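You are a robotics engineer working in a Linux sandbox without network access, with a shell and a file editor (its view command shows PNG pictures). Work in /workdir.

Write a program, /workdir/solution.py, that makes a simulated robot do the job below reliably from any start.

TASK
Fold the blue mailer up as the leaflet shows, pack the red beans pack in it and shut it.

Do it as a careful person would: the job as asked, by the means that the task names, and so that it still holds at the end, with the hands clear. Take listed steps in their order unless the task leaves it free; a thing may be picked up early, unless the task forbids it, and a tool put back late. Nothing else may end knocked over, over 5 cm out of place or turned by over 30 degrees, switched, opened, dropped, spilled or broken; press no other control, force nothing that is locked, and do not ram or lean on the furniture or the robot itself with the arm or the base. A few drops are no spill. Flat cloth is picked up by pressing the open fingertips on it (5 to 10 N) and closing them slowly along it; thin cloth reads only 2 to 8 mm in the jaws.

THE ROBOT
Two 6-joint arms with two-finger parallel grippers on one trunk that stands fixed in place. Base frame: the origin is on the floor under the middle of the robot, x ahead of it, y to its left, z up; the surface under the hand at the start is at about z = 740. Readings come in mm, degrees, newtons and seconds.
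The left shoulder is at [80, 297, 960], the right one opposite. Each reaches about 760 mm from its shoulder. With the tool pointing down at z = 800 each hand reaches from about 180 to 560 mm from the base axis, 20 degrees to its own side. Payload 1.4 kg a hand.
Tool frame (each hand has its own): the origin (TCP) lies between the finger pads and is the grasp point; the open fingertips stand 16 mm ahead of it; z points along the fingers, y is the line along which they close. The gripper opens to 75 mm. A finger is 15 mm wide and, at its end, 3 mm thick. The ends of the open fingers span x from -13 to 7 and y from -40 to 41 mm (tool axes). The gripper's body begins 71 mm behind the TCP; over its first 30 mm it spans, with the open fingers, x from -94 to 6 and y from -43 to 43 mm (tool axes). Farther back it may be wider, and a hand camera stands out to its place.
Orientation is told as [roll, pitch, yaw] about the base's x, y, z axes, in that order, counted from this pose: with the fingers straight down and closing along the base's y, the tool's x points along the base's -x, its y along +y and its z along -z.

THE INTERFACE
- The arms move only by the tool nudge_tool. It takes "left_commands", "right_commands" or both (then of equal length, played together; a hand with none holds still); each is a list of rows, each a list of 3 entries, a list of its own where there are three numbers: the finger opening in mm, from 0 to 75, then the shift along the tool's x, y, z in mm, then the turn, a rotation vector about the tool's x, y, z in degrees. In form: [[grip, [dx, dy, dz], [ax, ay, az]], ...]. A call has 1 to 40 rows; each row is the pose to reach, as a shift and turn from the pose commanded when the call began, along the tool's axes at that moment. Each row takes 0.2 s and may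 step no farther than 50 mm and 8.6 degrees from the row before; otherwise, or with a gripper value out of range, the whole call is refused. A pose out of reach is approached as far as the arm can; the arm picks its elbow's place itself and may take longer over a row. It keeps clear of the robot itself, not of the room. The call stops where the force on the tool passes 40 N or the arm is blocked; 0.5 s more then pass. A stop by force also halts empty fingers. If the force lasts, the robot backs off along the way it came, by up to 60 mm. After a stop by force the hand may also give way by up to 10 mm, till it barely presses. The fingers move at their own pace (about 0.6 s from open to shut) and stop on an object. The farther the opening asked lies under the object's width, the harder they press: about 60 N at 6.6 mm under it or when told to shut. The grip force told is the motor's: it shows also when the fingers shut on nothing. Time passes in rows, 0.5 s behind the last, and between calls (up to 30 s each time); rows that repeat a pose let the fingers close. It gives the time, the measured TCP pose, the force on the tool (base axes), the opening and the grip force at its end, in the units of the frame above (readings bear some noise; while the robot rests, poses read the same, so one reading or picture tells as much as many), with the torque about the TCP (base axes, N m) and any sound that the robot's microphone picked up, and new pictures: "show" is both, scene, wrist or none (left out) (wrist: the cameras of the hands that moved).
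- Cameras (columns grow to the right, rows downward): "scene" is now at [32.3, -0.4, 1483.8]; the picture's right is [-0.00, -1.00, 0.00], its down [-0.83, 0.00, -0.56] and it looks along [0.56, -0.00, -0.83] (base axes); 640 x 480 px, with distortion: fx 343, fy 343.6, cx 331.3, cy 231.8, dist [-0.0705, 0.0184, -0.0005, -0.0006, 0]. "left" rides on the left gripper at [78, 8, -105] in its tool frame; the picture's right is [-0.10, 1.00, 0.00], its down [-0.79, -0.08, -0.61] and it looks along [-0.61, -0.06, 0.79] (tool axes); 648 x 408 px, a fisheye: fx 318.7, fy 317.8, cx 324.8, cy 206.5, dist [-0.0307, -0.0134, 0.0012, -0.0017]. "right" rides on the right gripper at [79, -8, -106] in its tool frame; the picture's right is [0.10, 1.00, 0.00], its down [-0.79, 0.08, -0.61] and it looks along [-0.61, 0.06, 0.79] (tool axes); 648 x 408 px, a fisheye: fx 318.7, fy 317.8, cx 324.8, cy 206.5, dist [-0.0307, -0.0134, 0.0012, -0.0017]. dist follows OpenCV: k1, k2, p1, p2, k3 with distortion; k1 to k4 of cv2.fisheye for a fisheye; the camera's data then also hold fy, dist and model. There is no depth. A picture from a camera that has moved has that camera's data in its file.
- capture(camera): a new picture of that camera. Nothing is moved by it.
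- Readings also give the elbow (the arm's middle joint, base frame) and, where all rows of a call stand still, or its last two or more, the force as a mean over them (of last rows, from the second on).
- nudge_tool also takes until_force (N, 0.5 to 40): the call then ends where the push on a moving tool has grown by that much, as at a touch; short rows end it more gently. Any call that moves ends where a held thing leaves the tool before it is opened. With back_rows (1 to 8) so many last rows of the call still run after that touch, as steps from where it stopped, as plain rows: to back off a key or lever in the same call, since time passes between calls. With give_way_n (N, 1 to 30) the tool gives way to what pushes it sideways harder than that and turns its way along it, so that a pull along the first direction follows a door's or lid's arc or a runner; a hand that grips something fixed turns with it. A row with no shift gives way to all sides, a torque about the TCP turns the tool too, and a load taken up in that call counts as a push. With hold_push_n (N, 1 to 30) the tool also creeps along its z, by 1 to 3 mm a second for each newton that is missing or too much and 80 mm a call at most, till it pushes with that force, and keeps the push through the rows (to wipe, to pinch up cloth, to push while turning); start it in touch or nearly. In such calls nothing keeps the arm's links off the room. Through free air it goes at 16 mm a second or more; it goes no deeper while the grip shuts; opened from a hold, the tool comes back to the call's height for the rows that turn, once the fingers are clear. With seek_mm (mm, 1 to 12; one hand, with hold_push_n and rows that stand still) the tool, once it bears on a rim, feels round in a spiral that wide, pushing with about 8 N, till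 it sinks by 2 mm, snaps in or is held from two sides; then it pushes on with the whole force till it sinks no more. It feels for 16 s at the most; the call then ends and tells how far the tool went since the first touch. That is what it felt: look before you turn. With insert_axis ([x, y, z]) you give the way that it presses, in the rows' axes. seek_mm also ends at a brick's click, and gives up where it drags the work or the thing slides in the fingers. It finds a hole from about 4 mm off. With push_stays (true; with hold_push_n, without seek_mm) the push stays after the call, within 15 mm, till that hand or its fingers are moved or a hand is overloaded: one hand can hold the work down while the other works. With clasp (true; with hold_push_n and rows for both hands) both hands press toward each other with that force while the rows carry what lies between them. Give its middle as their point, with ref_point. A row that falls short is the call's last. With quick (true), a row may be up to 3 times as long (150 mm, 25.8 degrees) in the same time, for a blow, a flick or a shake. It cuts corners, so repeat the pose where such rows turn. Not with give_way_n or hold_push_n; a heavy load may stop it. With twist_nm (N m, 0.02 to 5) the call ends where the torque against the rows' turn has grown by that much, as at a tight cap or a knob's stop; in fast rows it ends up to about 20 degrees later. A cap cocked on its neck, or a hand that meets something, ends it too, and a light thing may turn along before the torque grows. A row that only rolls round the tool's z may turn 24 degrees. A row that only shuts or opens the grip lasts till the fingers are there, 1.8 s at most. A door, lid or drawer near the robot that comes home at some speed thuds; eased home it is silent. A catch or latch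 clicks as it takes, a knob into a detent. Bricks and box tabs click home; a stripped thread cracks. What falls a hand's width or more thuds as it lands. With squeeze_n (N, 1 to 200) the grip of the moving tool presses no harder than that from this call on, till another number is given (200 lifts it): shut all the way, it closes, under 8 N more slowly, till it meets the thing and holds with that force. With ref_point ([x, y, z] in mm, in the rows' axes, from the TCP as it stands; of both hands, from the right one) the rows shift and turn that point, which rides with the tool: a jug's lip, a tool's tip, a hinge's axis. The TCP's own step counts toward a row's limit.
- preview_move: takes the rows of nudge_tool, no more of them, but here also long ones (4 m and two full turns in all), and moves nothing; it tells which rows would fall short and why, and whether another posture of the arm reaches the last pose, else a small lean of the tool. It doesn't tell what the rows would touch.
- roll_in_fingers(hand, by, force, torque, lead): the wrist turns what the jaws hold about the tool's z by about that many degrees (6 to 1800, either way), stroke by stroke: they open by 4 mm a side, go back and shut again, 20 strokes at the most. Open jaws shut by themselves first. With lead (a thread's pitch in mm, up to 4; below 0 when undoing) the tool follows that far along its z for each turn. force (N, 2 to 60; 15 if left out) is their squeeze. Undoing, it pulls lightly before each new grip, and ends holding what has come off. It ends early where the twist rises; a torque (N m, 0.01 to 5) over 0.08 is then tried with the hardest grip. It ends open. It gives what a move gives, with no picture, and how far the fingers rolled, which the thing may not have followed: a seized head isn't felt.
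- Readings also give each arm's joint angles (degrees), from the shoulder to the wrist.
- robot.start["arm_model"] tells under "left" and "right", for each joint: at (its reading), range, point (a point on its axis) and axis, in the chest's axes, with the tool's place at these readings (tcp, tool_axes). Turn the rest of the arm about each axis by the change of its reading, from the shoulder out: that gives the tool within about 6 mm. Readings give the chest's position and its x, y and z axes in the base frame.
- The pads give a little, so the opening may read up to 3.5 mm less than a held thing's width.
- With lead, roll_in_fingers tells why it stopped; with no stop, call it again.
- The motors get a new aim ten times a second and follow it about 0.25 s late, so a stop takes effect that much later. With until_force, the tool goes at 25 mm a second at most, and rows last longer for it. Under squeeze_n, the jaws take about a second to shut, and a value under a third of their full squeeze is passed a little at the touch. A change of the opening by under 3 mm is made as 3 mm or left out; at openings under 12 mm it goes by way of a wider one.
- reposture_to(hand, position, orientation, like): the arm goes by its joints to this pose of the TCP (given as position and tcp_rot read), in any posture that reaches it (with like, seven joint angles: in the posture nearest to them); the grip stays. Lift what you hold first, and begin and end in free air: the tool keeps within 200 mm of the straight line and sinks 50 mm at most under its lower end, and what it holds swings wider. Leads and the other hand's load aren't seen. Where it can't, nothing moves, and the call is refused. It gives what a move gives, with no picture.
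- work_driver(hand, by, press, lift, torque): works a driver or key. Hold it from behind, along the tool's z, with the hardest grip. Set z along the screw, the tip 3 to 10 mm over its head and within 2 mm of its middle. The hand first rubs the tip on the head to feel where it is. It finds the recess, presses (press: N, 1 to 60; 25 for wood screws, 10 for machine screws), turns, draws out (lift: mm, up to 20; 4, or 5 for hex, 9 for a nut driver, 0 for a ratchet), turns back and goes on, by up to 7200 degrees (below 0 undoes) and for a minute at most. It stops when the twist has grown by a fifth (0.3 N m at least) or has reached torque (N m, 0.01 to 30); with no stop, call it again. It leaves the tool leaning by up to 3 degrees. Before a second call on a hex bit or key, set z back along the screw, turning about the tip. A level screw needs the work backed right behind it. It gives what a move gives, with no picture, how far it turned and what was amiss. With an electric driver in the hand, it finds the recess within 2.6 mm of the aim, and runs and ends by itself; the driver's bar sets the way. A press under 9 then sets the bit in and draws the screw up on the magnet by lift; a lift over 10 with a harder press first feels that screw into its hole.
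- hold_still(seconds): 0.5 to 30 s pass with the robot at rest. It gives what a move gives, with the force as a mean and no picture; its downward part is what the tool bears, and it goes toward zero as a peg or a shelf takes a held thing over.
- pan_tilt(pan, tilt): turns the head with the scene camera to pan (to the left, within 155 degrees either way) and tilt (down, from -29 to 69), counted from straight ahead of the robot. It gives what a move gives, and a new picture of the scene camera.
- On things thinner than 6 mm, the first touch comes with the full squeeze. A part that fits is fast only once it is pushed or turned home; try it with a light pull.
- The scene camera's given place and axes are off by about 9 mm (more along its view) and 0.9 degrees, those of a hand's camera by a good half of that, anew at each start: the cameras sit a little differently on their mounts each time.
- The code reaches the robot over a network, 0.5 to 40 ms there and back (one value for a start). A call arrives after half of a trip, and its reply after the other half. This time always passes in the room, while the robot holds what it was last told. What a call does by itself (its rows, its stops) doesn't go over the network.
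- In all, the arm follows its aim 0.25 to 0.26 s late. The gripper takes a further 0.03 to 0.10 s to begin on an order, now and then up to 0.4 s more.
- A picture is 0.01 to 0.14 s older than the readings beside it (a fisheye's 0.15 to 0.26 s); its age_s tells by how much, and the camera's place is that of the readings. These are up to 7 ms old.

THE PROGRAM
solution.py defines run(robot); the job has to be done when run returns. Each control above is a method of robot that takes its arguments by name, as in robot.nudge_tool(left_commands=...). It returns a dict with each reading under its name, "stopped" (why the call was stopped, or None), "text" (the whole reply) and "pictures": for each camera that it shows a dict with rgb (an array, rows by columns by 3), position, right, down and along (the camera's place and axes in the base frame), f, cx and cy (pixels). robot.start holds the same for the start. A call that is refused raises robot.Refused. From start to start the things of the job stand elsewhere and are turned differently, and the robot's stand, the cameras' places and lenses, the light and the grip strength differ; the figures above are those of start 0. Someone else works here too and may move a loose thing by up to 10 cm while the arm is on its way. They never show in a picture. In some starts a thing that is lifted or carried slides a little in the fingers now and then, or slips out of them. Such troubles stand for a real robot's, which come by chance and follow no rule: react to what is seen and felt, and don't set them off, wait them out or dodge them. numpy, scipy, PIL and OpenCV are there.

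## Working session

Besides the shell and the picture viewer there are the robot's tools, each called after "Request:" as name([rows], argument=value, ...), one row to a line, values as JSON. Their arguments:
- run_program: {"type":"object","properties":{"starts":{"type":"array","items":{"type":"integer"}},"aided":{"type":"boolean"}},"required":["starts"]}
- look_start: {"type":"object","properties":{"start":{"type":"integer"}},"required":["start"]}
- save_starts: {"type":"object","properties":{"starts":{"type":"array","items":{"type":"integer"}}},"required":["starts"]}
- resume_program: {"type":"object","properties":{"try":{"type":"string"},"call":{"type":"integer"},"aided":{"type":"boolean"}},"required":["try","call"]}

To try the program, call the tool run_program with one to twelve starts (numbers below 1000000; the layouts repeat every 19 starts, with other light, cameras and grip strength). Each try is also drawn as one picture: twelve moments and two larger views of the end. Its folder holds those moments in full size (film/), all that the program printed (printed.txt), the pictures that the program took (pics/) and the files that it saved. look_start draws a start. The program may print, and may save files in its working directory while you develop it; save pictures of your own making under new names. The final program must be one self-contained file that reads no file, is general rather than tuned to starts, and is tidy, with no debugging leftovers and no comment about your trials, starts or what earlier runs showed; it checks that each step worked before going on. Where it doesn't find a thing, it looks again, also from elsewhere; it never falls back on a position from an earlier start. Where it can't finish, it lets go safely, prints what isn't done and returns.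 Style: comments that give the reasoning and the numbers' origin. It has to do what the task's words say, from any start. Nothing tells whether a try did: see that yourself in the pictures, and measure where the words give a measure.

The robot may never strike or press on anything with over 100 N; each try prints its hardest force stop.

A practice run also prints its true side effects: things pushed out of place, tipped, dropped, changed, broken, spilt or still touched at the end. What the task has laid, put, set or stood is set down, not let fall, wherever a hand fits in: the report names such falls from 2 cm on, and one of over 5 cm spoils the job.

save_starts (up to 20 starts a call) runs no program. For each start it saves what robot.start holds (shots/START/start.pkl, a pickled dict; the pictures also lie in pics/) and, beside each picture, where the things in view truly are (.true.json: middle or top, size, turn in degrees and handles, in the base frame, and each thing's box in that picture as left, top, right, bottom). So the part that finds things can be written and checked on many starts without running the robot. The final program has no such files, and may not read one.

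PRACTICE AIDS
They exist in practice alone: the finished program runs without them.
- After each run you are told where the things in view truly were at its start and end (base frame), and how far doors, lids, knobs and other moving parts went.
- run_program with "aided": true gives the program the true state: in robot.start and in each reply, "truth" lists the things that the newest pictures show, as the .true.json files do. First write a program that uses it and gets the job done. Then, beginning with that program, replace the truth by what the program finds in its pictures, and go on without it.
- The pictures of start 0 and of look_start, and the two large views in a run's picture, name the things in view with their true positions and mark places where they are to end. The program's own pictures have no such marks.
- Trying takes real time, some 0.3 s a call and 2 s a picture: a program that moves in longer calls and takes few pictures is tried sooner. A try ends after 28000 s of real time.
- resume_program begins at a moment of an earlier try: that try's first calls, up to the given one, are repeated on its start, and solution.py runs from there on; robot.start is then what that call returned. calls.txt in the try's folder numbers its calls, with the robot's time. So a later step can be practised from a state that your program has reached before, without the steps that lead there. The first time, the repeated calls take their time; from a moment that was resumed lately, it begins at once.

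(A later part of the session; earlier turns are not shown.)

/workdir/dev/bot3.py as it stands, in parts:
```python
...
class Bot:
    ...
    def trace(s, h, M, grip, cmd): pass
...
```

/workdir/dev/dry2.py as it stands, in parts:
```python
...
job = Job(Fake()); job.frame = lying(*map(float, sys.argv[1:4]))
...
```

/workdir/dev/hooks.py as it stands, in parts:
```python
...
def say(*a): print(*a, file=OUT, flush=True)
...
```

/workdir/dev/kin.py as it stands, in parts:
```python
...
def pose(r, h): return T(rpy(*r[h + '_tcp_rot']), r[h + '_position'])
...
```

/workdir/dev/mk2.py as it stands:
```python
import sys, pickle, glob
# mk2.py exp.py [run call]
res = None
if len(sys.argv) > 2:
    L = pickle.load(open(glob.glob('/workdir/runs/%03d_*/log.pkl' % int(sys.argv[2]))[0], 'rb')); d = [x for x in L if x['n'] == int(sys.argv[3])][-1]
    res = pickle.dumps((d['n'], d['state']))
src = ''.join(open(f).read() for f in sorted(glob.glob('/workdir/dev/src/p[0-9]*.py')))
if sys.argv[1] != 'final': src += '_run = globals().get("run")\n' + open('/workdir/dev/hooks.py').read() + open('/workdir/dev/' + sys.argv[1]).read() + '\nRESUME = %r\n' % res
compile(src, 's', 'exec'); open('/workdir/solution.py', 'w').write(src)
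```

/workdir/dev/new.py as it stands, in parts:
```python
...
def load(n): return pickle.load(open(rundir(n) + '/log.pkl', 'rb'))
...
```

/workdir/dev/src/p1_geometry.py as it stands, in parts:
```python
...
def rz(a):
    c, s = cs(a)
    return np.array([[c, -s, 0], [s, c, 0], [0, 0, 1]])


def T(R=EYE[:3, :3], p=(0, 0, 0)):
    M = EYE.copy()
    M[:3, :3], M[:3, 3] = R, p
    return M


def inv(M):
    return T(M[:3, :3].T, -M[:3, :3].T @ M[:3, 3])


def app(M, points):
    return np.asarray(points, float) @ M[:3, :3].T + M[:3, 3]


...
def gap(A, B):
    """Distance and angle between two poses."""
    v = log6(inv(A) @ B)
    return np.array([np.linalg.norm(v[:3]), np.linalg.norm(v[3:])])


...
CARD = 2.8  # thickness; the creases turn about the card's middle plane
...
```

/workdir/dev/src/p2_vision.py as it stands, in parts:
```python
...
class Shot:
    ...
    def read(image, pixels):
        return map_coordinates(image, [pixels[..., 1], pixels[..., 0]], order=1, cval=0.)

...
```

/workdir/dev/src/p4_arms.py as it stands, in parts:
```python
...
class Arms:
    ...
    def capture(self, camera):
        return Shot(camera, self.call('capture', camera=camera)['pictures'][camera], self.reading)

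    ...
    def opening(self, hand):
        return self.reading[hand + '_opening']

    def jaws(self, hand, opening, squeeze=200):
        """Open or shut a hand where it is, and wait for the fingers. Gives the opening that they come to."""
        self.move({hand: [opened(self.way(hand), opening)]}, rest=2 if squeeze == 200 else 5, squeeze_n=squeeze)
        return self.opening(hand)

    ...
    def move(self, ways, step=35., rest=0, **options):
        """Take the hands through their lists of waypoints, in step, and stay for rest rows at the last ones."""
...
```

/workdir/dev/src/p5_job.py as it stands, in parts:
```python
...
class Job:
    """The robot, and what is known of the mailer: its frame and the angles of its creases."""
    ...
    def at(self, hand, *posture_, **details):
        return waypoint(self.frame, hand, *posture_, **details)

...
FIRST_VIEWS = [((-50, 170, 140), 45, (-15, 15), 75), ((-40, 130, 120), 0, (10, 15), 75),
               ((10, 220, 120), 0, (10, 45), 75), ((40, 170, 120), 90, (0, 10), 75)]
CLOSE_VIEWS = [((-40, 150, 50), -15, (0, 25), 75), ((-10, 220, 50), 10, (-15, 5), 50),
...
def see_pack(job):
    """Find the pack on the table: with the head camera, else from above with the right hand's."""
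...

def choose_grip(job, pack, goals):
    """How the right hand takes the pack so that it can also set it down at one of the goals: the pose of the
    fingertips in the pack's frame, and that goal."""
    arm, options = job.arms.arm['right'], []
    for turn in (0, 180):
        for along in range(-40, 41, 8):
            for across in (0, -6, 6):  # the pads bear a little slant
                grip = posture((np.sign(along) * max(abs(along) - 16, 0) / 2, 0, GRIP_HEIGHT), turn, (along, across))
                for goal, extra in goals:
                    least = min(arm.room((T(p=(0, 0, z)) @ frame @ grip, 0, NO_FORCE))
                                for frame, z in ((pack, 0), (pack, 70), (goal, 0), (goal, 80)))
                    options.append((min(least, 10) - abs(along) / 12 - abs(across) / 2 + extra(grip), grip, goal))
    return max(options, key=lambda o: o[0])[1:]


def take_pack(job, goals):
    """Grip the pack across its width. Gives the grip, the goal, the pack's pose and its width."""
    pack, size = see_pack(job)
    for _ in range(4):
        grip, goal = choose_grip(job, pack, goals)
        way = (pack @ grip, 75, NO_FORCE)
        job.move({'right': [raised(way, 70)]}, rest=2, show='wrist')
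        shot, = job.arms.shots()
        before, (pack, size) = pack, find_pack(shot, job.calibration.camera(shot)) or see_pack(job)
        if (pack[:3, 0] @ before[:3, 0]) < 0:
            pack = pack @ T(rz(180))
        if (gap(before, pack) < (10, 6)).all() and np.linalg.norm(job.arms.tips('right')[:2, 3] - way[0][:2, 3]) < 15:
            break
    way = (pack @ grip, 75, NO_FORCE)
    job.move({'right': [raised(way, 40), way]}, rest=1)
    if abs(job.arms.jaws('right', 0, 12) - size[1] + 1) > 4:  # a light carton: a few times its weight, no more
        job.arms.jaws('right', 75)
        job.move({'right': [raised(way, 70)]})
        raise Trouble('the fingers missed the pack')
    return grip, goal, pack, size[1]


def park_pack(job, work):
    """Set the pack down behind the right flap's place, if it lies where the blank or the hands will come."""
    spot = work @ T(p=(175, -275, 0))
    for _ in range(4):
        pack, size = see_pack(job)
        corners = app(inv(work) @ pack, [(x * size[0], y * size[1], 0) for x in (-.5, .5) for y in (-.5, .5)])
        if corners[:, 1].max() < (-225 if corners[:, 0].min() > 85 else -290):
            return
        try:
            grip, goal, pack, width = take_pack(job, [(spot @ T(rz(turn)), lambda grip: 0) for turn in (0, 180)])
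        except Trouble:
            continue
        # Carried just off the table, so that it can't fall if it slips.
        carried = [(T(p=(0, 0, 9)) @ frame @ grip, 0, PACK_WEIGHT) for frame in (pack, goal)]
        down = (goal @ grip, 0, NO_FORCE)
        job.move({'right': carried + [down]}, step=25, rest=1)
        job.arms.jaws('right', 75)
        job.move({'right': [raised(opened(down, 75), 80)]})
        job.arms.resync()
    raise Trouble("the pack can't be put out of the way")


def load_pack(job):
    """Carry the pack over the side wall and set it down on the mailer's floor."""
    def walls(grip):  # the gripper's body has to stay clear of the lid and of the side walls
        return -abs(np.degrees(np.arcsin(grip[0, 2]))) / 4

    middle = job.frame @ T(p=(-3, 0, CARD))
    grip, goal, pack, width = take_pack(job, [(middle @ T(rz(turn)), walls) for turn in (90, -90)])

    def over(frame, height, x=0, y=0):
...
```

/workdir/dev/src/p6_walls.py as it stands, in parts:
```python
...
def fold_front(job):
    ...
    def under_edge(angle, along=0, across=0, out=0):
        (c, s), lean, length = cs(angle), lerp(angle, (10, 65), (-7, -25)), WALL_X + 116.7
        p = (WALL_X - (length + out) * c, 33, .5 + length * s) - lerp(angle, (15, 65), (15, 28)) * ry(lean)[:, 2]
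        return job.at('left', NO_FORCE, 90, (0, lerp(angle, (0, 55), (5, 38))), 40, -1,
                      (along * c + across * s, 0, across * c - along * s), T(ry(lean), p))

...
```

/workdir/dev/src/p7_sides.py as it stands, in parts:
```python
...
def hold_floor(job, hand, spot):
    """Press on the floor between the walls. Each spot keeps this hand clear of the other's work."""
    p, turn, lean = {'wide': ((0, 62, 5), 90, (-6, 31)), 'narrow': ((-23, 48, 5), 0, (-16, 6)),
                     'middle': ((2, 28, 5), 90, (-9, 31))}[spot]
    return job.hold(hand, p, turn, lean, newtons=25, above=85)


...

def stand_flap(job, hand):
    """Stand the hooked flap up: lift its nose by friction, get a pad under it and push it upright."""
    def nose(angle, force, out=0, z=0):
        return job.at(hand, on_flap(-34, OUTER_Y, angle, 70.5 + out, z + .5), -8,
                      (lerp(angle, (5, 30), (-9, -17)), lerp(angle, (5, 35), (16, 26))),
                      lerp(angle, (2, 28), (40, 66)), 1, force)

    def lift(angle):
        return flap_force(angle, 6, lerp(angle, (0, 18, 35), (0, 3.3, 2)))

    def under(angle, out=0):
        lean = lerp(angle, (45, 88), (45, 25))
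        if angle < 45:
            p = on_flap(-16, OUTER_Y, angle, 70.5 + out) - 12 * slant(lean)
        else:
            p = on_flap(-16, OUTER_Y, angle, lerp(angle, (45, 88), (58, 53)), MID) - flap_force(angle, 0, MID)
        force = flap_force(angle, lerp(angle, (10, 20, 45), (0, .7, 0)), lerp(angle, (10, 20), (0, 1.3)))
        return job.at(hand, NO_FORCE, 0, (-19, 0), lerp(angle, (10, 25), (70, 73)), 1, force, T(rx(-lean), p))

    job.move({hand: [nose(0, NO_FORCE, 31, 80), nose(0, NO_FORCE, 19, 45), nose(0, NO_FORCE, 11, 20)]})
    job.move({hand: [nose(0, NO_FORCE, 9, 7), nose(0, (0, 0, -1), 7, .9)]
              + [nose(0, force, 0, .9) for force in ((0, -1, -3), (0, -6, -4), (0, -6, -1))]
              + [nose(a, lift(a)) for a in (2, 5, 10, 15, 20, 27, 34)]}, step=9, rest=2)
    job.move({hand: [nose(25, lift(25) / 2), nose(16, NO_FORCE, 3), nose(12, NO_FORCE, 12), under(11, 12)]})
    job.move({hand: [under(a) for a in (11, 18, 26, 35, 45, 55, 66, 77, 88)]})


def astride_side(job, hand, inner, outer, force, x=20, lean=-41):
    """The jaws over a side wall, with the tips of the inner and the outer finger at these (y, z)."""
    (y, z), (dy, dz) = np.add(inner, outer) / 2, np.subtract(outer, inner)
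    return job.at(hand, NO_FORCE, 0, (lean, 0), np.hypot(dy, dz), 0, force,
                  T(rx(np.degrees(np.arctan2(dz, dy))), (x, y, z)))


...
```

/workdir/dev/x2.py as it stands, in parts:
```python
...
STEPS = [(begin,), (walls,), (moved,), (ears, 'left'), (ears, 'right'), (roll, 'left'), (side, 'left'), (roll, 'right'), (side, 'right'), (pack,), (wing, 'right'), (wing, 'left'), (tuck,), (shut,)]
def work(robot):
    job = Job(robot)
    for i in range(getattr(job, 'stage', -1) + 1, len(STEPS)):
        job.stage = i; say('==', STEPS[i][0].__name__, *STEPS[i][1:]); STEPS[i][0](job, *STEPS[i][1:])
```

```bash
cd /workdir/dev && python3 - <<'E'
s=open('src/p5_job.py').read()
s=s.replace("((10, 220, 120), 0, (10, 45), 75)","((10, 220, 120), 0, (5, 38), 75)")
s=s.replace('''    """Set the pack down behind the right flap's place, if it lies where the blank or the hands will come."""''','''    """Set the pack down behind the right flap's place: clear of the blank and the hands, and easy to take again."""''')
s=s.replace("""        pack, size = see_pack(job)
        corners = app(inv(work) @ pack, [(x * size[0], y * size[1], 0) for x in (-.5, .5) for y in (-.5, .5)])
        if corners[:, 1].max() < (-225 if corners[:, 0].min() > 85 else -290):
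            return
        try:
            grip, goal, pack, width = take_pack(job, [(spot @ T(rz(turn)), lambda grip: 0) for turn in (0, 180)])
""","""        pack, size = see_pack(job)
        if any((gap(pack, goal) < (25, 15)).all() for goal in goals):
            return
        try:
            grip, goal, pack = take_pack(job, pack, size, goals, 0)
""")
s=s.replace("""    spot = work @ T(p=(175, -275, 0))
""","""    goals = [work @ T(rz(turn), (175, -275, 0)) for turn in (0, 180)]
""")
s=s.replace("def choose_grip(job, pack, goals):","def choose_grip(job, pack, goals, upright):")
s=s.replace("""    fingertips in the pack's frame, and that goal.\"\"\"""","""    fingertips in the pack's frame, and that goal. upright is the weight given to keeping the hand so.\"\"\"""")
s=s.replace("for goal, extra in goals:","for goal in goals:").replace("- abs(along) / 12 - abs(across) / 2 + extra(grip), grip, goal))","- abs(along) * (.08 + upright) - abs(across) / 2, grip, goal))")
s=s.replace('''def take_pack(job, goals):
    """Grip the pack across its width. Gives the grip, the goal, the pack's pose and its width."""
    pack, size = see_pack(job)
''','''def take_pack(job, pack, size, goals, upright):
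    """Grip the pack across its width, after a look from close above. Gives the grip, the goal and the pack's pose."""
''').replace("choose_grip(job, pack, goals)\n","choose_grip(job, pack, goals, upright)\n").replace("    return grip, goal, pack, size[1]\n","    return grip, goal, pack\n")
s=s.replace("""    def walls(grip):  # the gripper's body has to stay clear of the lid and of the side walls
        return -abs(np.degrees(np.arcsin(grip[0, 2]))) / 4

    middle = job.frame @ T(p=(-3, 0, CARD))
    grip, goal, pack, width = take_pack(job, [(middle @ T(rz(turn)), walls) for turn in (90, -90)])
""","""    goals = [job.frame @ T(rz(turn), (-3, 0, CARD)) for turn in (90, -90)]
    grip, goal, pack = take_pack(job, *see_pack(job), goals, .25)
    width = job.arms.opening('right')
""")
open('src/p5_job.py','w').write(s)
E
python3 mk2.py x2.py; python3 dry2.py 378 55 0 "
Arms.opening = lambda s, h: 55
Arms.shots = lambda s: [None]
Calibration.camera = lambda s, x: None
find_pack = lambda *a: None
load_pack(job); go_home(job)" all
```

```text
sim 17
take_pack r n12 J17@7 other 289@0 beam 119@1 table 40@10
load_pack r n32 J8@20 other 42@26 beam 157@16 table 43@26
go_home l n10 J43@0 other 42@0 beam 106@0 table 180@0
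go_home r n10 J9@0 other 42@0 beam 97@9 table 125@0
```

Request:
run_program(starts=[1,4,12], aided=true)

```text
start 1: the program ran to its end; ended at 60 s after 25 calls; force stops 0; side effects: kit box right side is still touched; kit box left side is still touched; picture: runs/064_start1/film.png
truly, at the start (base frame, mm): blue mailer middle [235.0, 17.0, 741.0], turned -95.0 degrees; red beans pack middle [430.0, -180.0, 758.0], turned -151.0 degrees; blue mailer inside top [239.0, 17.0, 743.0], turned -95.0 degrees; blue mailer left back ear middle [330.0, 128.0, 741.0], turned to 0.0 degrees (shut 90.0, open 0.0); blue mailer left outer wall middle [248.0, 147.0, 741.0], turned to -0.0 degrees (shut 90.0, open 0.0); blue mailer right back ear middle [308.0, -109.0, 741.0], turned to 0.0 degrees (shut 90.0, open 0.0); blue mailer back wall middle [321.0, 9.0, 741.0], turned to -0.0 degrees (shut 90.0, open 0.0); blue mailer right lid wing middle [394.0, -108.0, 741.0], turned to 0.0 degrees (shut 90.0, open 0.0); blue mailer left wall top middle [251.0, 181.0, 741.0], turned to 0.0 degrees (shut 90.0, open 0.0); blue mailer left lid wing middle [415.0, 111.0, 741.0], turned to 0.0 degrees (shut 90.0, open 0.0); blue mailer left inner wall middle [254.0, 216.0, 741.0], turned to 0.0 degrees (shut 90.0, open 0.0); blue mailer right inner wall middle [217.0, -181.0, 741.0], turned to 0.0 degrees (shut 90.0, open 0.0); blue mailer right wall top middle [220.0, -147.0, 741.0], turned to 0.0 degrees (shut 90.0, open 0.0); blue mailer lid middle [404.0, 1.0, 741.0], turned to -0.0 degrees (shut 90.0, open 0.0); blue mailer right outer wall middle [223.0, -112.0, 741.0], turned to -0.0 degrees (shut 90.0, open 0.0); blue mailer left front ear middle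 [163.0, 143.0, 741.0], turned to -0.0 degrees (shut 90.0, open 0.0)
truly, at the end (base frame, mm): blue mailer middle [235.0, 17.0, 741.0], turned -95.0 degrees; red beans pack middle [504.0, -203.0, 758.0], turned -178.0 degrees; blue mailer inside top [239.0, 17.0, 743.0], turned -95.0 degrees; blue mailer left outer wall middle [248.0, 147.0, 741.0], turned to -0.0 degrees (shut 90.0, open 0.0); blue mailer right outer wall middle [223.0, -112.0, 741.0], turned to -0.0 degrees (shut 90.0, open 0.0); blue mailer left wall top middle [251.0, 181.0, 741.0], turned to 0.1 degrees (shut 90.0, open 0.0); blue mailer right wall top middle [220.0, -147.0, 741.0], turned to 0.0 degrees (shut 90.0, open 0.0); blue mailer right inner wall middle [217.0, -181.0, 742.0], turned to -0.0 degrees (shut 90.0, open 0.0); blue mailer right back ear middle [308.0, -109.0, 741.0], turned to 0.0 degrees (shut 90.0, open 0.0); blue mailer left inner wall middle [254.0, 216.0, 742.0], turned to -0.0 degrees (shut 90.0, open 0.0); blue mailer left back ear middle [330.0, 128.0, 741.0], turned to 0.0 degrees (shut 90.0, open 0.0); blue mailer left front ear middle [163.0, 143.0, 741.0], turned to -0.0 degrees (shut 90.0, open 0.0); blue mailer right front ear middle [140.0, -93.0, 741.0], turned to -0.0 degrees (shut 90.0, open 0.0); blue mailer back wall middle [321.0, 9.0, 741.0], turned to 0.0 degrees (shut 90.0, open 0.0); blue mailer right lid wing middle [394.0, -108.0, 741.0], turned to 0.0 degrees (shut 90.0, open 0.0); blue mailer left lid wing middle [415.0, 111.0, 741.0], turned to 0.0 degrees (shut 90.0, open 0.0)
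truly, parts that move: blue mailer left back ear turns from 90 (shut) to 0 (open) degrees: 0 at the start, 0 to 0 on the way, 0 at the end; blue mailer left outer wall turns from 90 (shut) to 0 (open) degrees: -0 at the start, -0 to -0 on the way, -0 at the end; blue mailer right back ear turns from 90 (shut) to 0 (open) degrees: 0 at the start, 0 to 0 on the way, 0 at the end; blue mailer back wall turns from 90 (shut) to 0 (open) degrees: -0 at the start, -0 to -0 on the way, 0 at the end; blue mailer right lid wing turns from 90 (shut) to 0 (open) degrees: 0 at the start, 0 to 0 on the way, 0 at the end; blue mailer left wall top turns from 90 (shut) to 0 (open) degrees: 0 at the start, 0 to 0.1 on the way, 0.1 at the end; blue mailer left lid wing turns from 90 (shut) to 0 (open) degrees: 0 at the start, 0 to 0 on the way, 0 at the end; blue mailer left inner wall turns from 90 (shut) to 0 (open) degrees: 0 at the start, 0 to 0 on the way, -0 at the end
TROUBLE a row fell short
real 58

start 4: the program ran to its end; ended at 353 s after 128 calls; force stops 1, the hardest at 42 N; side effects: kit box is still touched; kit box left side is still touched; kit box left inner is still touched; picture: runs/064_start4/film.png
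truly, at the start (base frame, mm): blue mailer middle [366.0, 226.0, 741.0], turned -106.0 degrees; red beans pack middle [355.0, -133.0, 758.0], turned 52.0 degrees; blue mailer inside top [370.0, 225.0, 743.0], turned -106.0 degrees; blue mailer right inner wall middle [312.0, 35.0, 741.0], turned to 0.0 degrees (shut 90.0, open 0.0); blue mailer right wall top middle [321.0, 68.0, 741.0], turned to 0.0 degrees (shut 90.0, open 0.0); blue mailer right outer wall middle [330.0, 101.0, 741.0], turned to -0.0 degrees (shut 90.0, open 0.0); blue mailer right front ear middle [253.0, 135.0, 741.0], turned to -0.0 degrees (shut 90.0, open 0.0); blue mailer front wall middle [284.0, 249.0, 741.0], turned to 0.0 degrees (shut 90.0, open 0.0); blue mailer right back ear middle [414.0, 89.0, 741.0], turned to 0.0 degrees (shut 90.0, open 0.0); blue mailer left front ear middle [317.0, 363.0, 741.0], turned to -0.0 degrees (shut 90.0, open 0.0); blue mailer left outer wall middle [401.0, 351.0, 741.0], turned to -0.0 degrees (shut 90.0, open 0.0); blue mailer back wall middle [448.0, 203.0, 741.0], turned to -0.0 degrees (shut 90.0, open 0.0); blue mailer left wall top middle [411.0, 385.0, 741.0], turned to 0.0 degrees (shut 90.0, open 0.0); blue mailer left back ear middle [479.0, 318.0, 741.0], turned to 0.0 degrees (shut 90.0, open 0.0); blue mailer right lid wing middle [499.0, 74.0, 741.0], turned to 0.0 degrees (shut 90.0, open 0.0); blue mailer left inner wall middle [420.0, 418.0, 741.0], turned to 0.0 degrees (shut 90.0, open 0.0)
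truly, at the end (base frame, mm): blue mailer middle [379.0, 42.0, 741.0], turned -93.0 degrees; red beans pack middle [494.0, -233.0, 758.0], turned -3.0 degrees; blue mailer inside top [383.0, 42.0, 743.0], turned -93.0 degrees; blue mailer left outer wall middle [384.0, 140.0, 773.0], turned to 90.4 degrees (shut 90.0, open 0.0); blue mailer left inner wall middle [384.0, 134.0, 777.0], turned to 120.4 degrees (shut 90.0, open 0.0); blue mailer left back ear middle [415.0, 135.0, 772.0], turned to 89.9 degrees (shut 90.0, open 0.0); blue mailer left front ear middle [352.0, 139.0, 773.0], turned to 89.9 degrees (shut 90.0, open 0.0); blue mailer right front ear middle [342.0, -52.0, 773.0], turned to 88.4 degrees (shut 90.0, open 0.0); blue mailer right back ear middle [405.0, -55.0, 772.0], turned to 87.6 degrees (shut 90.0, open 0.0); blue mailer front wall middle [323.0, 45.0, 773.0], turned to 86.9 degrees (shut 90.0, open 0.0); blue mailer back wall middle [434.0, 39.0, 773.0], turned to 88.1 degrees (shut 90.0, open 0.0); blue mailer right outer wall middle [372.0, -88.0, 742.0], turned to 0.0 degrees (shut 90.0, open 0.0); blue mailer left lid wing middle [439.0, 149.0, 857.0], turned to 0.1 degrees (shut 90.0, open 0.0); blue mailer lid middle [434.0, 39.0, 857.0], turned to 3.4 degrees (shut 90.0, open 0.0); blue mailer right wall top middle [371.0, -122.0, 742.0], turned to 0.3 degrees (shut 90.0, open 0.0); blue mailer right lid wing middle [428.0, -71.0, 857.0], turned to 0.1 degrees (shut 90.0, open 0.0)
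truly, parts that move: blue mailer right inner wall turns from 90 (shut) to 0 (open) degrees: 0 at the start, 0 to 0.1 on the way, 0.1 at the end; blue mailer right wall top turns from 90 (shut) to 0 (open) degrees: 0 at the start, -0.1 to 0.3 on the way, 0.3 at the end; blue mailer right outer wall turns from 90 (shut) to 0 (open) degrees: -0 at the start, -0 to 5.3 on the way, 0 at the end; blue mailer right front ear turns from 90 (shut) to 0 (open) degrees: -0 at the start, -19.8 to 153.1 on the way, 88.4 at the end; blue mailer front wall turns from 90 (shut) to 0 (open) degrees: 0 at the start, 0 to 145.2 on the way, 86.9 at the end; blue mailer right back ear turns from 90 (shut) to 0 (open) degrees: 0 at the start, -27.1 to 154.2 on the way, 87.6 at the end; blue mailer left front ear turns from 90 (shut) to 0 (open) degrees: -0 at the start, -19.8 to 154.4 on the way, 89.9 at the end; blue mailer left outer wall turns from 90 (shut) to 0 (open) degrees: -0 at the start, -0.1 to 90.5 on the way, 90.4 at the end
TROUBLE stopped in row 3 (left hand): the force on the tool passed its limit at 42 N (the readings are from after the stop); the commanded pose is now the measured one
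real 473

start 12: the program ran to its end; ended at 475 s after 184 calls; force stops 1, the hardest at 76 N; side effects: kit beans was dropped, not set down; red beans pack was let fall 7 cm into its place; picture: runs/064_start12/film.png
truly, at the start (base frame, mm): blue mailer middle [370.0, 148.0, 741.0], turned -117.0 degrees; red beans pack middle [538.0, -183.0, 758.0], turned -120.0 degrees; blue mailer inside top [373.0, 146.0, 743.0], turned -117.0 degrees; blue mailer front wall middle [294.0, 187.0, 741.0], turned to 0.0 degrees (shut 90.0, open 0.0); toothpick cup middle [402.0, -421.0, 774.0], turned -90.0 degrees; carrying knob middle [382.0, -341.0, 755.0], turned -90.0 degrees; blue mailer right front ear middle [240.0, 82.0, 741.0], turned to -0.0 degrees (shut 90.0, open 0.0); blue mailer left front ear middle [350.0, 292.0, 741.0], turned to -0.0 degrees (shut 90.0, open 0.0); blue mailer right outer wall middle [310.0, 33.0, 741.0], turned to -0.0 degrees (shut 90.0, open 0.0); cayenne shaker middle [472.0, -351.0, 774.0], turned -90.0 degrees; blue mailer left outer wall middle [430.0, 263.0, 741.0], turned to -0.0 degrees (shut 90.0, open 0.0); blue mailer right wall top middle [294.0, 2.0, 741.0], turned to 0.0 degrees (shut 90.0, open 0.0); blue mailer back wall middle [446.0, 109.0, 741.0], turned to -0.0 degrees (shut 90.0, open 0.0); blue mailer right back ear middle [390.0, 4.0, 741.0], turned to 0.0 degrees (shut 90.0, open 0.0); blue mailer left wall top middle [446.0, 294.0, 741.0], turned to 0.0 degrees (shut 90.0, open 0.0); blue mailer right inner wall middle [278.0, -29.0, 741.0], turned to 0.0 degrees (shut 90.0, open 0.0)
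truly, at the end (base frame, mm): blue mailer middle [352.0, 289.0, 741.0], turned -138.0 degrees; red beans pack middle [386.0, 71.0, 758.0], turned -95.0 degrees; blue mailer inside top [354.0, 286.0, 743.0], turned -138.0 degrees; blue mailer right lid wing middle [302.0, 179.0, 857.0], turned to 0.5 degrees (shut 90.0, open 0.0); blue mailer right back ear middle [296.0, 198.0, 771.0], turned to 72.8 degrees (shut 90.0, open 0.0); blue mailer back wall middle [387.0, 249.0, 773.0], turned to 91.2 degrees (shut 90.0, open 0.0); blue mailer right inner wall middle [236.0, 184.0, 779.0], turned to 7.2 degrees (shut 90.0, open 0.0); blue mailer right outer wall middle [255.0, 202.0, 742.0], turned to 0.4 degrees (shut 90.0, open 0.0); blue mailer lid middle [384.0, 253.0, 857.0], turned to 3.6 degrees (shut 90.0, open 0.0); blue mailer right wall top middle [232.0, 181.0, 745.0], turned to 91.5 degrees (shut 90.0, open 0.0); blue mailer tuck flap middle [380.0, 258.0, 937.0], turned to -0.8 degrees (shut 90.0, open 0.0); blue mailer right front ear middle [259.0, 247.0, 772.0], turned to 85.8 degrees (shut 90.0, open 0.0); blue mailer front wall middle [315.0, 330.0, 773.0], turned to 88.1 degrees (shut 90.0, open 0.0); blue mailer left wall top middle [422.0, 353.0, 805.0], turned to 78.4 degrees (shut 90.0, open 0.0); blue mailer left inner wall middle [420.0, 350.0, 775.0], turned to 100.8 degrees (shut 90.0, open 0.0); blue mailer left outer wall middle [425.0, 355.0, 773.0], turned to 89.7 degrees (shut 90.0, open 0.0)
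truly, parts that move: blue mailer front wall turns from 90 (shut) to 0 (open) degrees: 0 at the start, 0 to 144.4 on the way, 88.1 at the end; blue mailer right front ear turns from 90 (shut) to 0 (open) degrees: -0 at the start, -17.9 to 150 on the way, 85.8 at the end; blue mailer left front ear turns from 90 (shut) to 0 (open) degrees: -0 at the start, -17.9 to 153.5 on the way, 89.5 at the end; blue mailer right outer wall turns from 90 (shut) to 0 (open) degrees: -0 at the start, -0 to 5.2 on the way, 0.4 at the end; blue mailer left outer wall turns from 90 (shut) to 0 (open) degrees: -0 at the start, -0.1 to 90.5 on the way, 89.7 at the end; blue mailer right wall top turns from 90 (shut) to 0 (open) degrees: 0 at the start, 0 to 156.3 on the way, 91.5 at the end; blue mailer back wall turns from 90 (shut) to 0 (open) degrees: -0 at the start, -0 to 146.9 on the way, 91.2 at the end; blue mailer right back ear turns from 90 (shut) to 0 (open) degrees: 0 at the start, -25.4 to 159.2 on the way, 72.8 at the end
TROUBLE stopped in row 3 (right hand): the force on the tool passed its limit at 76 N (the readings are from after the stop); the commanded pose is now the measured one
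real 657
```

```bash
cd /workdir/dev
tail -4 ../runs/064_start1/trace.txt | cut -c1-260; grep -v "survey\|see_pack\|scan" ../runs/064_start4/trace.txt | sed -n '/frame/,$p' | sed 's/<[a-z_]*//; s/ g0\.[0-9]//g' | cut -c1-170
```

```text
23 58 slide:835<bring_blank  l(16 130 104) e(-4 -0 1) F(-4 1 1) g0.0 r(20 131 102) e(0 1 -1) F(1 2 -0) g0.0 |  
24 60 slide:836<bring_blank  l(16 131 3) e(-4 1 -0) F(-0 -1 4) g0.0 r(16 132 4) e(-4 2 1) F(0 1 4) g0.0 |  right hand out of reach, approached as far as the arm can: row 5 (row 5: the arm would mee
TROUBLE a row fell short
25 60  capt  |  
frame [338.4  67.   -0.1] true [334.  56.  -3.] sightings 22
40 102 go_home:1449  l(-40 220 161) e(-0 0 1) F(2 0 0) r(-41 220 158) e(-1 0 -2) F(-0 1 2) |  
== walls
41 106 tilt_floor:1050  l(-1 224 92) e(1 1 -0) F(-4 -1 -1) g28.1 r(68 32 0) e(-4 7 -5) F(-1 1 26) |  
42 107 curl:1023  l(-6 223 33) e(-0 0 0) F(0 -0 2) g28.1 |  
43 112 curl:1024  l(-3 187 50) e(1 -3 0) F(-2 5 1) g28.4 | li=34 lt=20  
44 114 curl:1028  l(-4 222 33) e(1 1 -0) F(-2 -0 2) g28.1 | li=11 lt=5  
45 117 tilt_floor:1053  l(3 166 42) e(3 2 2) F(2 -0 -0) g23.8 | li=64 lo=2 lt=16  
46 119 jaws:644  l(1 167 41) e(1 3 1) F(1 -1 -0) g2.3 | li=69 lo=4 lt=18  
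47 122 tilt_floor:1056  l(35 167 68) e(3 3 4) F(-7 1 1) g2.3 | M(343 55 772)-3 t34 back=34 li=65 lo=10 lt=16 ro=5  
48 123 tilt_floor:1057  l(15 166 55) e(1 2 1) F(3 1 -1) g2.3 | M(336 56 757)-3 t17 back=17 li=69 lo=5 ro=4  
49 125 jaws:644  l(13 167 54) e(-1 3 0) F(3 -0 -0) g50.2 | M(335 56 753)-3 t13 back=13 li=51 lt=11  
50 126 tilt_floor:1059  l(14 166 99) e(0 2 0) F(-1 1 -2) g50.2 | M(335 56 752)-3 t12 li=37 lo=2 lt=6  
51 130 fold_front:1078  l(-104 35 17) e(-1 2 -1) F(-0 2 3) g40.9 | M(334 56 747)-3 t6 back=6 ro=2  
52 132 fold_front:1080  l(2 32 133) e(-10 -1 -5) F(-7 -0 -1) g41.2 | M(359 55 788)-3 t57 back=57 front=10 lo=4 ro=5  
53 133 fold_front:1082  l(-20 35 121) e(-14 2 -9) F(3 -2 -1) g14.9 | M(356 55 785)-3 t54 back=54  
54 135 jaws:644  l(-18 35 122) e(-12 2 -9) F(-0 -0 0) g2.3 | M(357 55 786)-3 t55 front=13  
55 139 fold_front:1084  r(-38 219 160) e(2 -1 0) F(2 -2 1) | M(365 54 791)-3 t56 back=52 front=10 lo=1 lid=4 ro=0  
56 141 fold_front:1085  l(-51 33 34) e(3 -0 -1) F(1 1 3) g2.0 | M(340 55 742)-3 t0 back=23 front=88 lid=0  
57 143 fold_front:1087  l(-31 35 26) e(2 2 -2) F(-5 1 6) g2.0 | M(340 55 741)-3 t0 front=128  
58 146 fold_front:1088  l(-63 35 34) e(0 2 -1) F(3 -1 5) g2.0 | M(337 59 741)-2 t0 front=75  
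59 149 under_lid:1105  r(233 55 54) e(-3 0 -6) F(-1 0 -3) |  
60 150 under_lid:1107  l(-62 34 35) e(1 1 0) F(3 -1 -2) g2.0 | M(337 59 742)-2 t0  
61 152 jaws:644  l(-63 34 34) e(0 1 0) F(2 1 -2) g36.0 | front=64  
62 154 under_lid:1109  l(-30 130 99) e(-0 -0 -1) F(-3 -1 0) g10.2 |  
63 154 look:1452 capt  |  
64 154 look:1452 capt  |  
LOOK [341.3  70.2   0.9]
65 158 hold_flap:1113  l(13 155 -2) e(-2 3 -7) F(-0 0 25) |  
66 162 overbend_back:1117  r(-14 50 55) e(3 -5 8) F(1 1 8) | M(337 59 741)-2 t0 back=139 lbe=-5 lid=15 rbe=-4  
67 163 settle:1010  r(-17 51 49) e(-1 -4 3) F(1 -1 8) | back=142 lbe=-10 lid=17 rbe=-10  
68 164 settle:1010  r(-19 52 47) e(-2 -3 0) F(4 -1 6) | back=144 lbe=-15 rbe=-15  
69 176 overbend_back:1119 hold  | back=148 front=62 lbe=-27 rbe=-27  
70 181 overbend_back:1120  r(-19 216 170) e(1 1 0) F(1 0 -0) | M(337 59 742)-2 t0 back=88 lbe=-12 lid=6  
71 184 overbend_front:1125  r(-91 46 37) e(-1 1 -0) F(0 0 2) | rbe=-12  
72 186 overbend_front:1127  r(-20 45 34) e(-7 0 4) F(-6 2 8) | M(337 59 741)-2 t0 front=138 lfe=-4 rfe=-2  
73 187 settle:1010  r(-19 46 32) e(-6 1 2) F(-8 2 9) | front=140 lfe=-7 rfe=-7  
74 188 settle:1010  r(-18 46 31) e(-5 1 1) F(-8 2 10) | front=142 lfe=-10 rfe=-10  
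75 189 settle:1010  r(-18 46 31) e(-4 1 1) F(-8 1 9) | lfe=-13 rfe=-13  
76 190 settle:1010  r(-17 46 31) e(-4 1 0) F(-7 1 10) | front=144 lfe=-15 rfe=-15  
77 201 overbend_front:1129 hold  | front=145 lfe=-20 rfe=-20  
78 204 overbend_front:1130  r(-70 129 130) e(-0 -1 -0) F(3 -3 0) | M(337 59 742)-2 t0 front=86 lfe=-8 rfe=-8  
79 209 go_home:1449  l(-42 221 160) e(-2 1 -0) F(2 0 2) r(-41 220 160) e(-1 -0 0) F(3 -1 0) | M(337 59 741)-2 t0  
LOOK [341.3  70.2   0.9]
== moved
80 211 shift:1136  l(-56 22 34) e(-0 2 -1) F(1 -0 2) g35.6 |  
81 214 jaws:644  l(-57 22 33) e(-1 2 -3) F(-0 -1 1) g2.3 |  
82 215 shift:1139  l(-63 22 32) e(-7 2 -3) F(-3 -1 1) g2.3 | M(377 41 742)-3 t0 back=83 front=89  
83 217 jaws:644  l(-60 21 33) e(-4 1 -3) F(-2 0 2) g36.3 | M(377 41 741)-3 t0 front=86  
84 218 shift:1141  l(-59 19 102) e(-0 -1 1) F(-0 1 -3) g36.3 |  
85 220 go_home:1449  l(-40 220 159) e(0 0 -1) F(-2 -0 -2) r(-42 221 158) e(-2 1 -2) F(-3 0 -1) |  
LOOK [382.1  54.2  -0.1]
== ears left
86 224 ears:1460  r(-9 77 -2) e(-9 15 -7) F(-1 0 27) |  
87 233 fold_back_ear:1185  l(25 81 23) e(-15 17 9) F(-1 2 -0) | back=80 lbe=121  
88 234 fold_back_ear:1185  l(39 66 13) e(-1 2 -1) F(-3 3 2) | back=78 lbe=155  
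89 237 fold_back_ear:1188 hold  | M(378 41 741)-3 t0  
90 239 fold_back_ear:1189  l(-15 151 70) e(-0 1 0) F(1 0 -2) | lbe=89  
91 244 fold_front_ear:1194  l(-40 70 12) e(-2 2 -2) F(1 1 1) | front=82 lfe=154  
92 248 fold_front_ear:1196 hold  |  
93 250 fold_front_ear:1197  l(-20 140 90) e(-0 -0 0) F(0 -0 -3) | front=80 lfe=89  
94 254 go_home:1449  l(-39 219 160) e(1 -1 -0) F(0 -1 -2) r(-42 219 160) e(-2 -1 -0) F(4 -2 1) |  
LOOK [383.1  54.3  -0.1]
== ears right
95 258 ears:1460  l(-33 53 -0) e(-10 5 -5) F(1 -1 25) |  
96 267 fold_back_ear:1185  r(23 82 23) e(-17 18 9) F(-4 4 1) | M(378 42 741)-3 t0 back=81 rbe=116  
97 268 fold_back_ear:1185  r(39 66 14) e(-0 2 0) F(-4 3 3) | back=79 rbe=154  
98 272 fold_back_ear:1188 hold  |  
99 274 fold_back_ear:1189  r(-14 151 71) e(1 1 1) F(-1 1 -4) | rbe=88  
100 278 fold_front_ear:1194  r(-39 70 14) e(-1 1 0) F(-1 2 0) | front=82 rfe=153  
101 283 fold_front_ear:1196 hold  |  
102 285 fold_front_ear:1197  r(-19 140 91) e(1 -0 1) F(-1 -1 -2) | front=80 rfe=88  
103 289 go_home:1449  l(-39 220 160) e(1 -0 0) F(0 -2 -2) r(-41 220 162) e(-1 0 2) F(0 -1 -1) |  
LOOK [383.1  55.3  -0.1]
== roll left
104 293 roll:1462  r(-6 42 -3) e(-8 14 -8) F(-0 2 30) |  
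105 295 roll_flap:1235  l(-19 233 81) e(1 -0 -1) F(-2 -0 0) |  
106 298 roll_flap:1236  l(-20 160 41) e(0 0 -1) F(-4 4 0) | li=86 lt=17  
107 302 roll_flap:1237  l(-22 131 7) e(-2 8 -3) F(-2 4 10) | li=154 lt=26  
108 305 roll_flap:1238  l(-10 211 109) e(-0 1 -1) F(0 -0 -1) | li=87 lt=11  
109 309 right_back_wall:1206  l(58 79 115) e(1 1 -2) F(4 1 -0) | back=90 lid=3 tuck=-2  
110 311 right_back_wall:1208  l(20 200 118) e(-0 0 -2) F(5 0 -1) | back=88  
111 315 right_front_wall:1217  l(-55 80 51) e(1 0 -1) F(-5 0 -0) | front=92  
112 319 right_front_wall:1218  l(-40 200 109) e(-0 -0 -1) F(-4 -1 -1) | front=87  
113 323 go_home:1449  l(-41 221 159) e(-1 1 -1) F(3 1 0) r(-41 220 160) e(-1 -0 0) F(2 -1 1) |  
LOOK [383.1  55.3  -0.1]
== side left
114 327 side:1468  r(-6 43 -3) e(-8 15 -8) F(-0 3 29) |  
115 330 stand_flap:1261  l(-33 162 25) e(-1 1 -1) F(0 0 2) g40.3 |  
116 334 stand_flap:1262  l(-36 128 53) e(-4 0 -2) F(2 4 1) g65.3 | lo=29  
117 336 stand_flap:1265  l(-18 146 32) e(-2 -0 -1) F(0 -1 2) g70.6 | li=82 lo=10  
118 338 stand_flap:1266  l(-17 72 68) e(-1 4 -2) F(-1 2 0) g71.0 | lo=83  
119 340 lock_flap:1282  l(18 80 64) e(-2 3 -4) F(1 2 2) g52.8 | lo=86  
120 343 lock_flap:1285  l(21 84 26) e(1 -2 0) F(-3 1 3) g28.4 | li=137 lo=90 lt=17  
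121 345 lock_flap:1292  l(22 93 24) e(2 -1 3) F(-0 -0 0) g9.6 | lbe=90 li=122 lt=56   STOP stopped in row 6 (left hand): the held thing left the tool; the commanded pose 
122 346 lock_flap:1292  l(22 94 24) e(2 -1 3) F(-0 -1 0) g8.2 r(-0 32 6) e(-2 4 1) F(-1 1 2) |   STOP stopped in row 1 (left hand): the held thing left the tool; the comm
123 347 lock_flap:1292  l(22 94 23) e(2 -1 2) F(-3 1 4) g8.2 r(-5 43 -3) e(-7 15 -8) F(-0 3 27) |  
124 349 lock_flap:1295  l(20 95 20) e(0 0 8) F(-10 4 29) g8.2 | lt=58  
125 351 lock_flap:1295  l(19 96 16) e(-1 1 4) F(-13 2 30) g8.2 |  
126 352 lock_flap:1295  l(18 96 16) e(-2 1 4) F(-13 4 34) g8.2 | li=121  
127 353 lock_flap:1295  l(23 94 23) e(3 -0 11) F(-2 1 5) g8.2 | M(379 42 741)-3 t0   STOP stopped in row 3 (left hand): the force on the tool passed its limit at 42 N (th
TROUBLE stopped in row 3 (left hand): the force on the tool passed its limit at 42 N (the readings are from after the stop); the commanded pose is now the measured one
128 353  capt  |  
```

```bash
cd /workdir/dev && cat > tr.sh <<'E'
#!/bin/sh
# tr.sh run start from-pattern [to-pattern]
sed -n "/$3/,/${4:-NOTHING}/p" /workdir/runs/$(printf %03d $1)_start$2/trace.txt | grep -v "survey\|see_pack\|scan\|go_home\|^LOOK" | sed 's/<[a-z_]*//; s/ g0\.[0-9]//g; s/:[0-9]* / /; s/  */ /g; s/STOP stopped in//' | cut -c1-${W:-150}
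E
chmod +x tr.sh; grep frame ../runs/064_start12/trace.txt; ./tr.sh 64 12 "side left" "== wing"; grep -o "would mee.*" ../runs/064_start1/trace.txt; python3 - <<'E'
import pickle
L=pickle.load(open('/workdir/runs/064_start4/log.pkl','rb'))
for d in L[119:127]: print(d['n'],d['left_opening'],d['left_finger_force'],d['stopped'])
E
```

```text
frame [339.2  63.1  -1.8] true [343.  67.  -1.] sightings 22
== side left
115 326 side r(-9 37 -4) e(-11 9 -9) F(0 -2 25) | 
116 329 stand_flap l(-33 162 24) e(-1 1 -2) F(-1 1 2) g40.3 | 
117 333 stand_flap l(-36 125 54) e(-5 -3 -1) F(3 3 0) g65.7 | lo=32 
118 335 stand_flap l(-18 146 31) e(-2 0 -1) F(2 0 -0) g70.6 | li=81 lo=12 
119 337 stand_flap l(-17 69 69) e(-1 1 -1) F(-3 3 2) g70.6 | lo=86 
120 339 lock_flap l(17 78 64) e(-3 1 -4) F(0 2 2) g52.7 | lo=88 
121 342 lock_flap l(22 85 27) e(2 -1 1) F(-3 2 3) g26.2 | lfe=90 li=136 lo=90 lt=19 
122 343 lock_flap l(23 94 25) e(3 -1 4) F(-2 1 2) g10.3 | li=124 lt=53 
123 345 lock_flap l(25 94 14) e(5 -0 2) F(-1 1 2) g9.0 | M(390 59 741)0 t0 li=119 lt=60  row 6 (left hand): the held thing left the tool; the commande
124 347 lock_flap l(24 95 13) e(4 -0 1) F(-1 -1 16) g9.0 r(-11 37 -6) e(-13 9 -11) F(3 -0 29) | 
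125 348 lock_flap l(24 95 12) e(4 0 -0) F(-4 -0 21) g9.0 | lt=62 
126 349 lock_flap l(22 96 10) e(2 1 -2) F(-4 -2 26) g9.0 | li=113 lt=66 
127 351 lock_flap l(18 98 5) e(-2 3 -7) F(-4 -2 27) g9.2 | li=107 lt=73 
128 353 lock_flap l(25 94 15) e(5 -1 -1) F(5 -2 -6) g9.2 | li=116 lt=63 
129 355 lock_flap l(23 94 17) e(3 -1 -4) F(3 -2 -7) g9.0 | li=118 lt=62 
130 356 lock_flap l(22 95 12) e(2 0 -0) F(0 -1 13) g9.2 | li=115 lt=65 
131 358 lock_flap l(21 95 11) e(1 1 -1) F(-2 0 20) g9.2 | li=111 lt=69 
132 359 lock_flap l(20 96 9) e(0 1 -3) F(-4 -1 26) g9.2 | li=100 lt=80 heard: click, click
133 361 lock_flap l(21 94 13) e(1 -0 -3) F(5 -2 -8) g9.4 | M(388 59 741)1 t0 
134 363 jaws l(21 95 13) e(1 0 -3) F(0 0 -1) g26.5 | 
135 365 lock_flap l(-19 160 119) e(1 0 -1) F(-1 -0 -2) g30.4 | 
137 370 resync repo | 
138 371 resync repo | 
== roll right
139 375 roll l(-7 33 -3) e(-9 5 -8) F(-2 0 27) | M(387 60 741)0 t0 front=88 lt=79 
140 377 curl r(-7 223 34) e(1 0 1) F(0 0 1) g27.9 | 
141 382 curl r(-1 187 46) e(5 -9 1) F(-0 4 1) g28.3 | ri=18 rt=34 
142 383 curl r(-6 221 27) e(2 -1 -1) F(2 -1 1) g27.9 | ri=5 rt=13 
143 385 roll_flap r(-21 242 19) e(-1 2 -3) F(3 0 -2) | M(388 60 741)0 t0 
144 388 roll_flap r(-21 158 41) e(-1 -2 -2) F(-5 4 2) | lid=-1 ri=20 rt=79 
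145 392 roll_flap r(-23 127 9) e(-3 3 -0) F(-1 2 8) | rbe=107 rfe=107 ri=15 rt=156 
146 395 roll_flap r(-10 210 107) e(0 -0 -3) F(-1 -0 -3) | 
== side right
148 404 side l(-9 32 -2) e(-11 4 -7) F(0 -0 26) | M(386 61 741)0 t0 rbe=90 rfe=86 ri=6 
149 407 stand_flap r(-31 162 29) e(0 1 2) F(-1 2 2) g40.3 | ri=9 rt=114 
150 411 stand_flap r(-31 105 66) e(1 -22 11) F(2 -1 -0) g65.3 | ro=2 
151 413 stand_flap r(-17 145 32) e(-1 -0 -1) F(1 -1 2) g70.3 | ri=8 ro=0 rt=93 
152 415 stand_flap r(-14 62 73) e(2 -7 3) F(-3 3 0) g70.3 | 
153 417 lock_flap r(21 70 75) e(1 -7 7) F(1 0 4) g52.5 | rbe=94 rfe=83 
154 420 lock_flap r(14 86 20) e(-6 0 -6) F(-2 2 0) g27.9 | rbe=61 
155 421 lock_flap r(18 95 19) e(-2 -0 -2) F(-2 1 1) g9.9 | rbe=63 rfe=86 
156 423 lock_flap r(13 101 5) e(-7 6 -7) F(-6 2 18) g9.9 | rbe=58 
157 424 lock_flap r(12 101 4) e(-8 7 -8) F(-8 0 22) g9.9 | 
158 426 lock_flap r(12 102 3) e(-8 7 -9) F(-9 1 27) g9.9 | 
159 427 lock_flap r(9 104 -2) e(-11 9 -14) F(-9 0 29) g9.9 | rbe=60 
160 429 lock_flap r(19 96 14) e(-1 2 -2) F(-1 1 -3) g9.9 | rbe=62 
161 431 lock_flap r(19 96 19) e(-1 2 -2) F(-1 -0 -2) g9.9 | rbe=64 
162 433 lock_flap r(13 100 5) e(-7 6 -7) F(-5 -2 16) g9.9 | rbe=60 
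163 434 lock_flap r(13 101 4) e(-7 6 -8) F(-6 -1 20) g9.9 | 
164 436 lock_flap r(12 101 3) e(-8 6 -9) F(-8 0 25) g9.9 | 
165 437 lock_flap r(9 103 -2) e(-11 9 -14) F(-11 -1 29) g9.9 | 
166 439 lock_flap r(17 98 13) e(-3 3 -3) F(-1 1 -2) g9.9 | rbe=61 
167 441 lock_flap r(18 97 19) e(-2 2 -2) F(-0 0 -1) g9.9 | rbe=64 
168 443 lock_flap r(12 102 5) e(-8 8 -7) F(-5 -1 16) g9.9 | rbe=58 
169 444 lock_flap r(12 102 4) e(-8 8 -8) F(-7 0 21) g9.9 | 
170 445 lock_flap r(11 102 3) e(-9 8 -9) F(-8 1 26) g9.9 | 
171 447 lock_flap r(9 105 -2) e(-11 10 -14) F(-10 -0 31) g9.9 | 
172 449 lock_flap r(17 101 11) e(-3 6 -5) F(-1 1 -2) g9.9 | 
173 450 jaws r(17 99 12) e(-3 4 -4) F(-0 0 -1) g25.8 | rbe=51 
174 452 lock_flap r(-18 159 120) e(2 -1 0) F(3 -3 0) g29.8 | rbe=72 
== pack
178 462 take_pack r(124 271 89) e(-2 1 3) F(-5 1 0) g75.0 | lid=2 
179 464 take_pack r(130 270 17) e(0 1 1) F(0 -1 1) g75.0 | 
180 467 jaws r(128 269 12) e(-2 1 -4) F(-3 2 0) g55.4 | P(516 -209 758)-179 t0 
181 472 load_pack r(-8 2 101) e(-0 2 -0) F(-5 8 -3) g55.4 | M(355 233 742)-34 t0 P(378 57 843)-90 t0 back=90 lid=4 
182 474 load_pack r(-3 -6 78) e(0 -6 60) F(-4 11 22) g56.1 | M(357 237 742)-33 t0 P(385 63 826)-87 t5 lid=0 
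183 475 jaws r(-3 -18 38) e(-0 -18 19) F(-1 1 -0) g63.0 | M(352 289 741)-48 t0 P(386 71 758)-95 t0 lid=4 tuck=-1  row 3 (right hand): the force on the
TROUBLE stopped in row 3 (right hand) the force on the tool passed its limit at 76 N (the readings are from after the stop); the commanded pose is now
184 475 capt | 
would mee
120 28.4 0.6 None
121 9.6 7.8 stopped in row 6 (left hand): the held thing left the tool; the commanded pose is now the measured one
122 8.2 58.1 stopped in row 1 (left hand): the held thing left the tool; the commanded pose is now the measured one
123 8.2 58.4 None
124 8.2 58.2 None
125 8.2 57.9 None
126 8.2 58.0 None
127 8.2 58.0 stopped in row 3 (left hand): the force on the tool passed its limit at 42 N (the readings are from after the stop); the commanded pose is now the measured one
```

```bash
cd /workdir/dev && sed -i "s|'/workdir/runs/%03d_\*/log.pkl' % int(sys.argv\[2\])|'/workdir/runs/%03d_start%s/log.pkl' % (int(sys.argv[2].split('_')[0]), sys.argv[2].split('_')[1])|" mk2.py && python3 - <<'E'
s=open('src/p7_sides.py').read()
s=s.replace("def stand_flap(job, hand):","def stand_flap(job, hand, length=70.5):").replace("70.5 + out","length + out")
open('src/p7_sides.py','w').write(s)
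s=open('x2.py').read()
open('x3.py','w').write(s[:s.index('def work')]+'''
def work(robot):
    job = Job(robot); hand = 'right'
    job.move({'left': hold_floor(job, 'left', 'middle')}); stand_flap(job, hand, 63.6)
    job.move({hand: [astride_side(job, hand, (54, 80), (100, 55), (0, -1, 0), -16, -19),
                     astride_side(job, hand, (54, 82), (100, 54), (1, -1, 0), -4, -33),
                     astride_side(job, hand, (54, 82), (100, 54), (1, -1, 0))]}, rest=1)
    for row in (((56, 62), (100, 46), (0, -.5, -.5)), ((60, 50), (100, 39), (0, 0, -1)), ((66, 38), (100, 32), (0, 0, -1.5)), ((72, 27), (100, 25), (0, -.5, -1.5))):
        job.move({hand: [astride_side(job, hand, *row)]}, step=7, rest=1, show='wrist')
    for g in (22, 16, 12.8, 9.5):
        job.move({hand: [job.at(hand, (20, 99.6 - g / 2, 21), 0, (-41, 0), g, 0, (0, 0, -1))]}, rest=3, show='wrist'); say(job.arms.reading['right_finger_force'])
    job.arms.jaws(hand, 26); job.arms.capture('scene')
''')
E
python3 mk2.py x3.py 64_12 147
```

```text
(no output)
```

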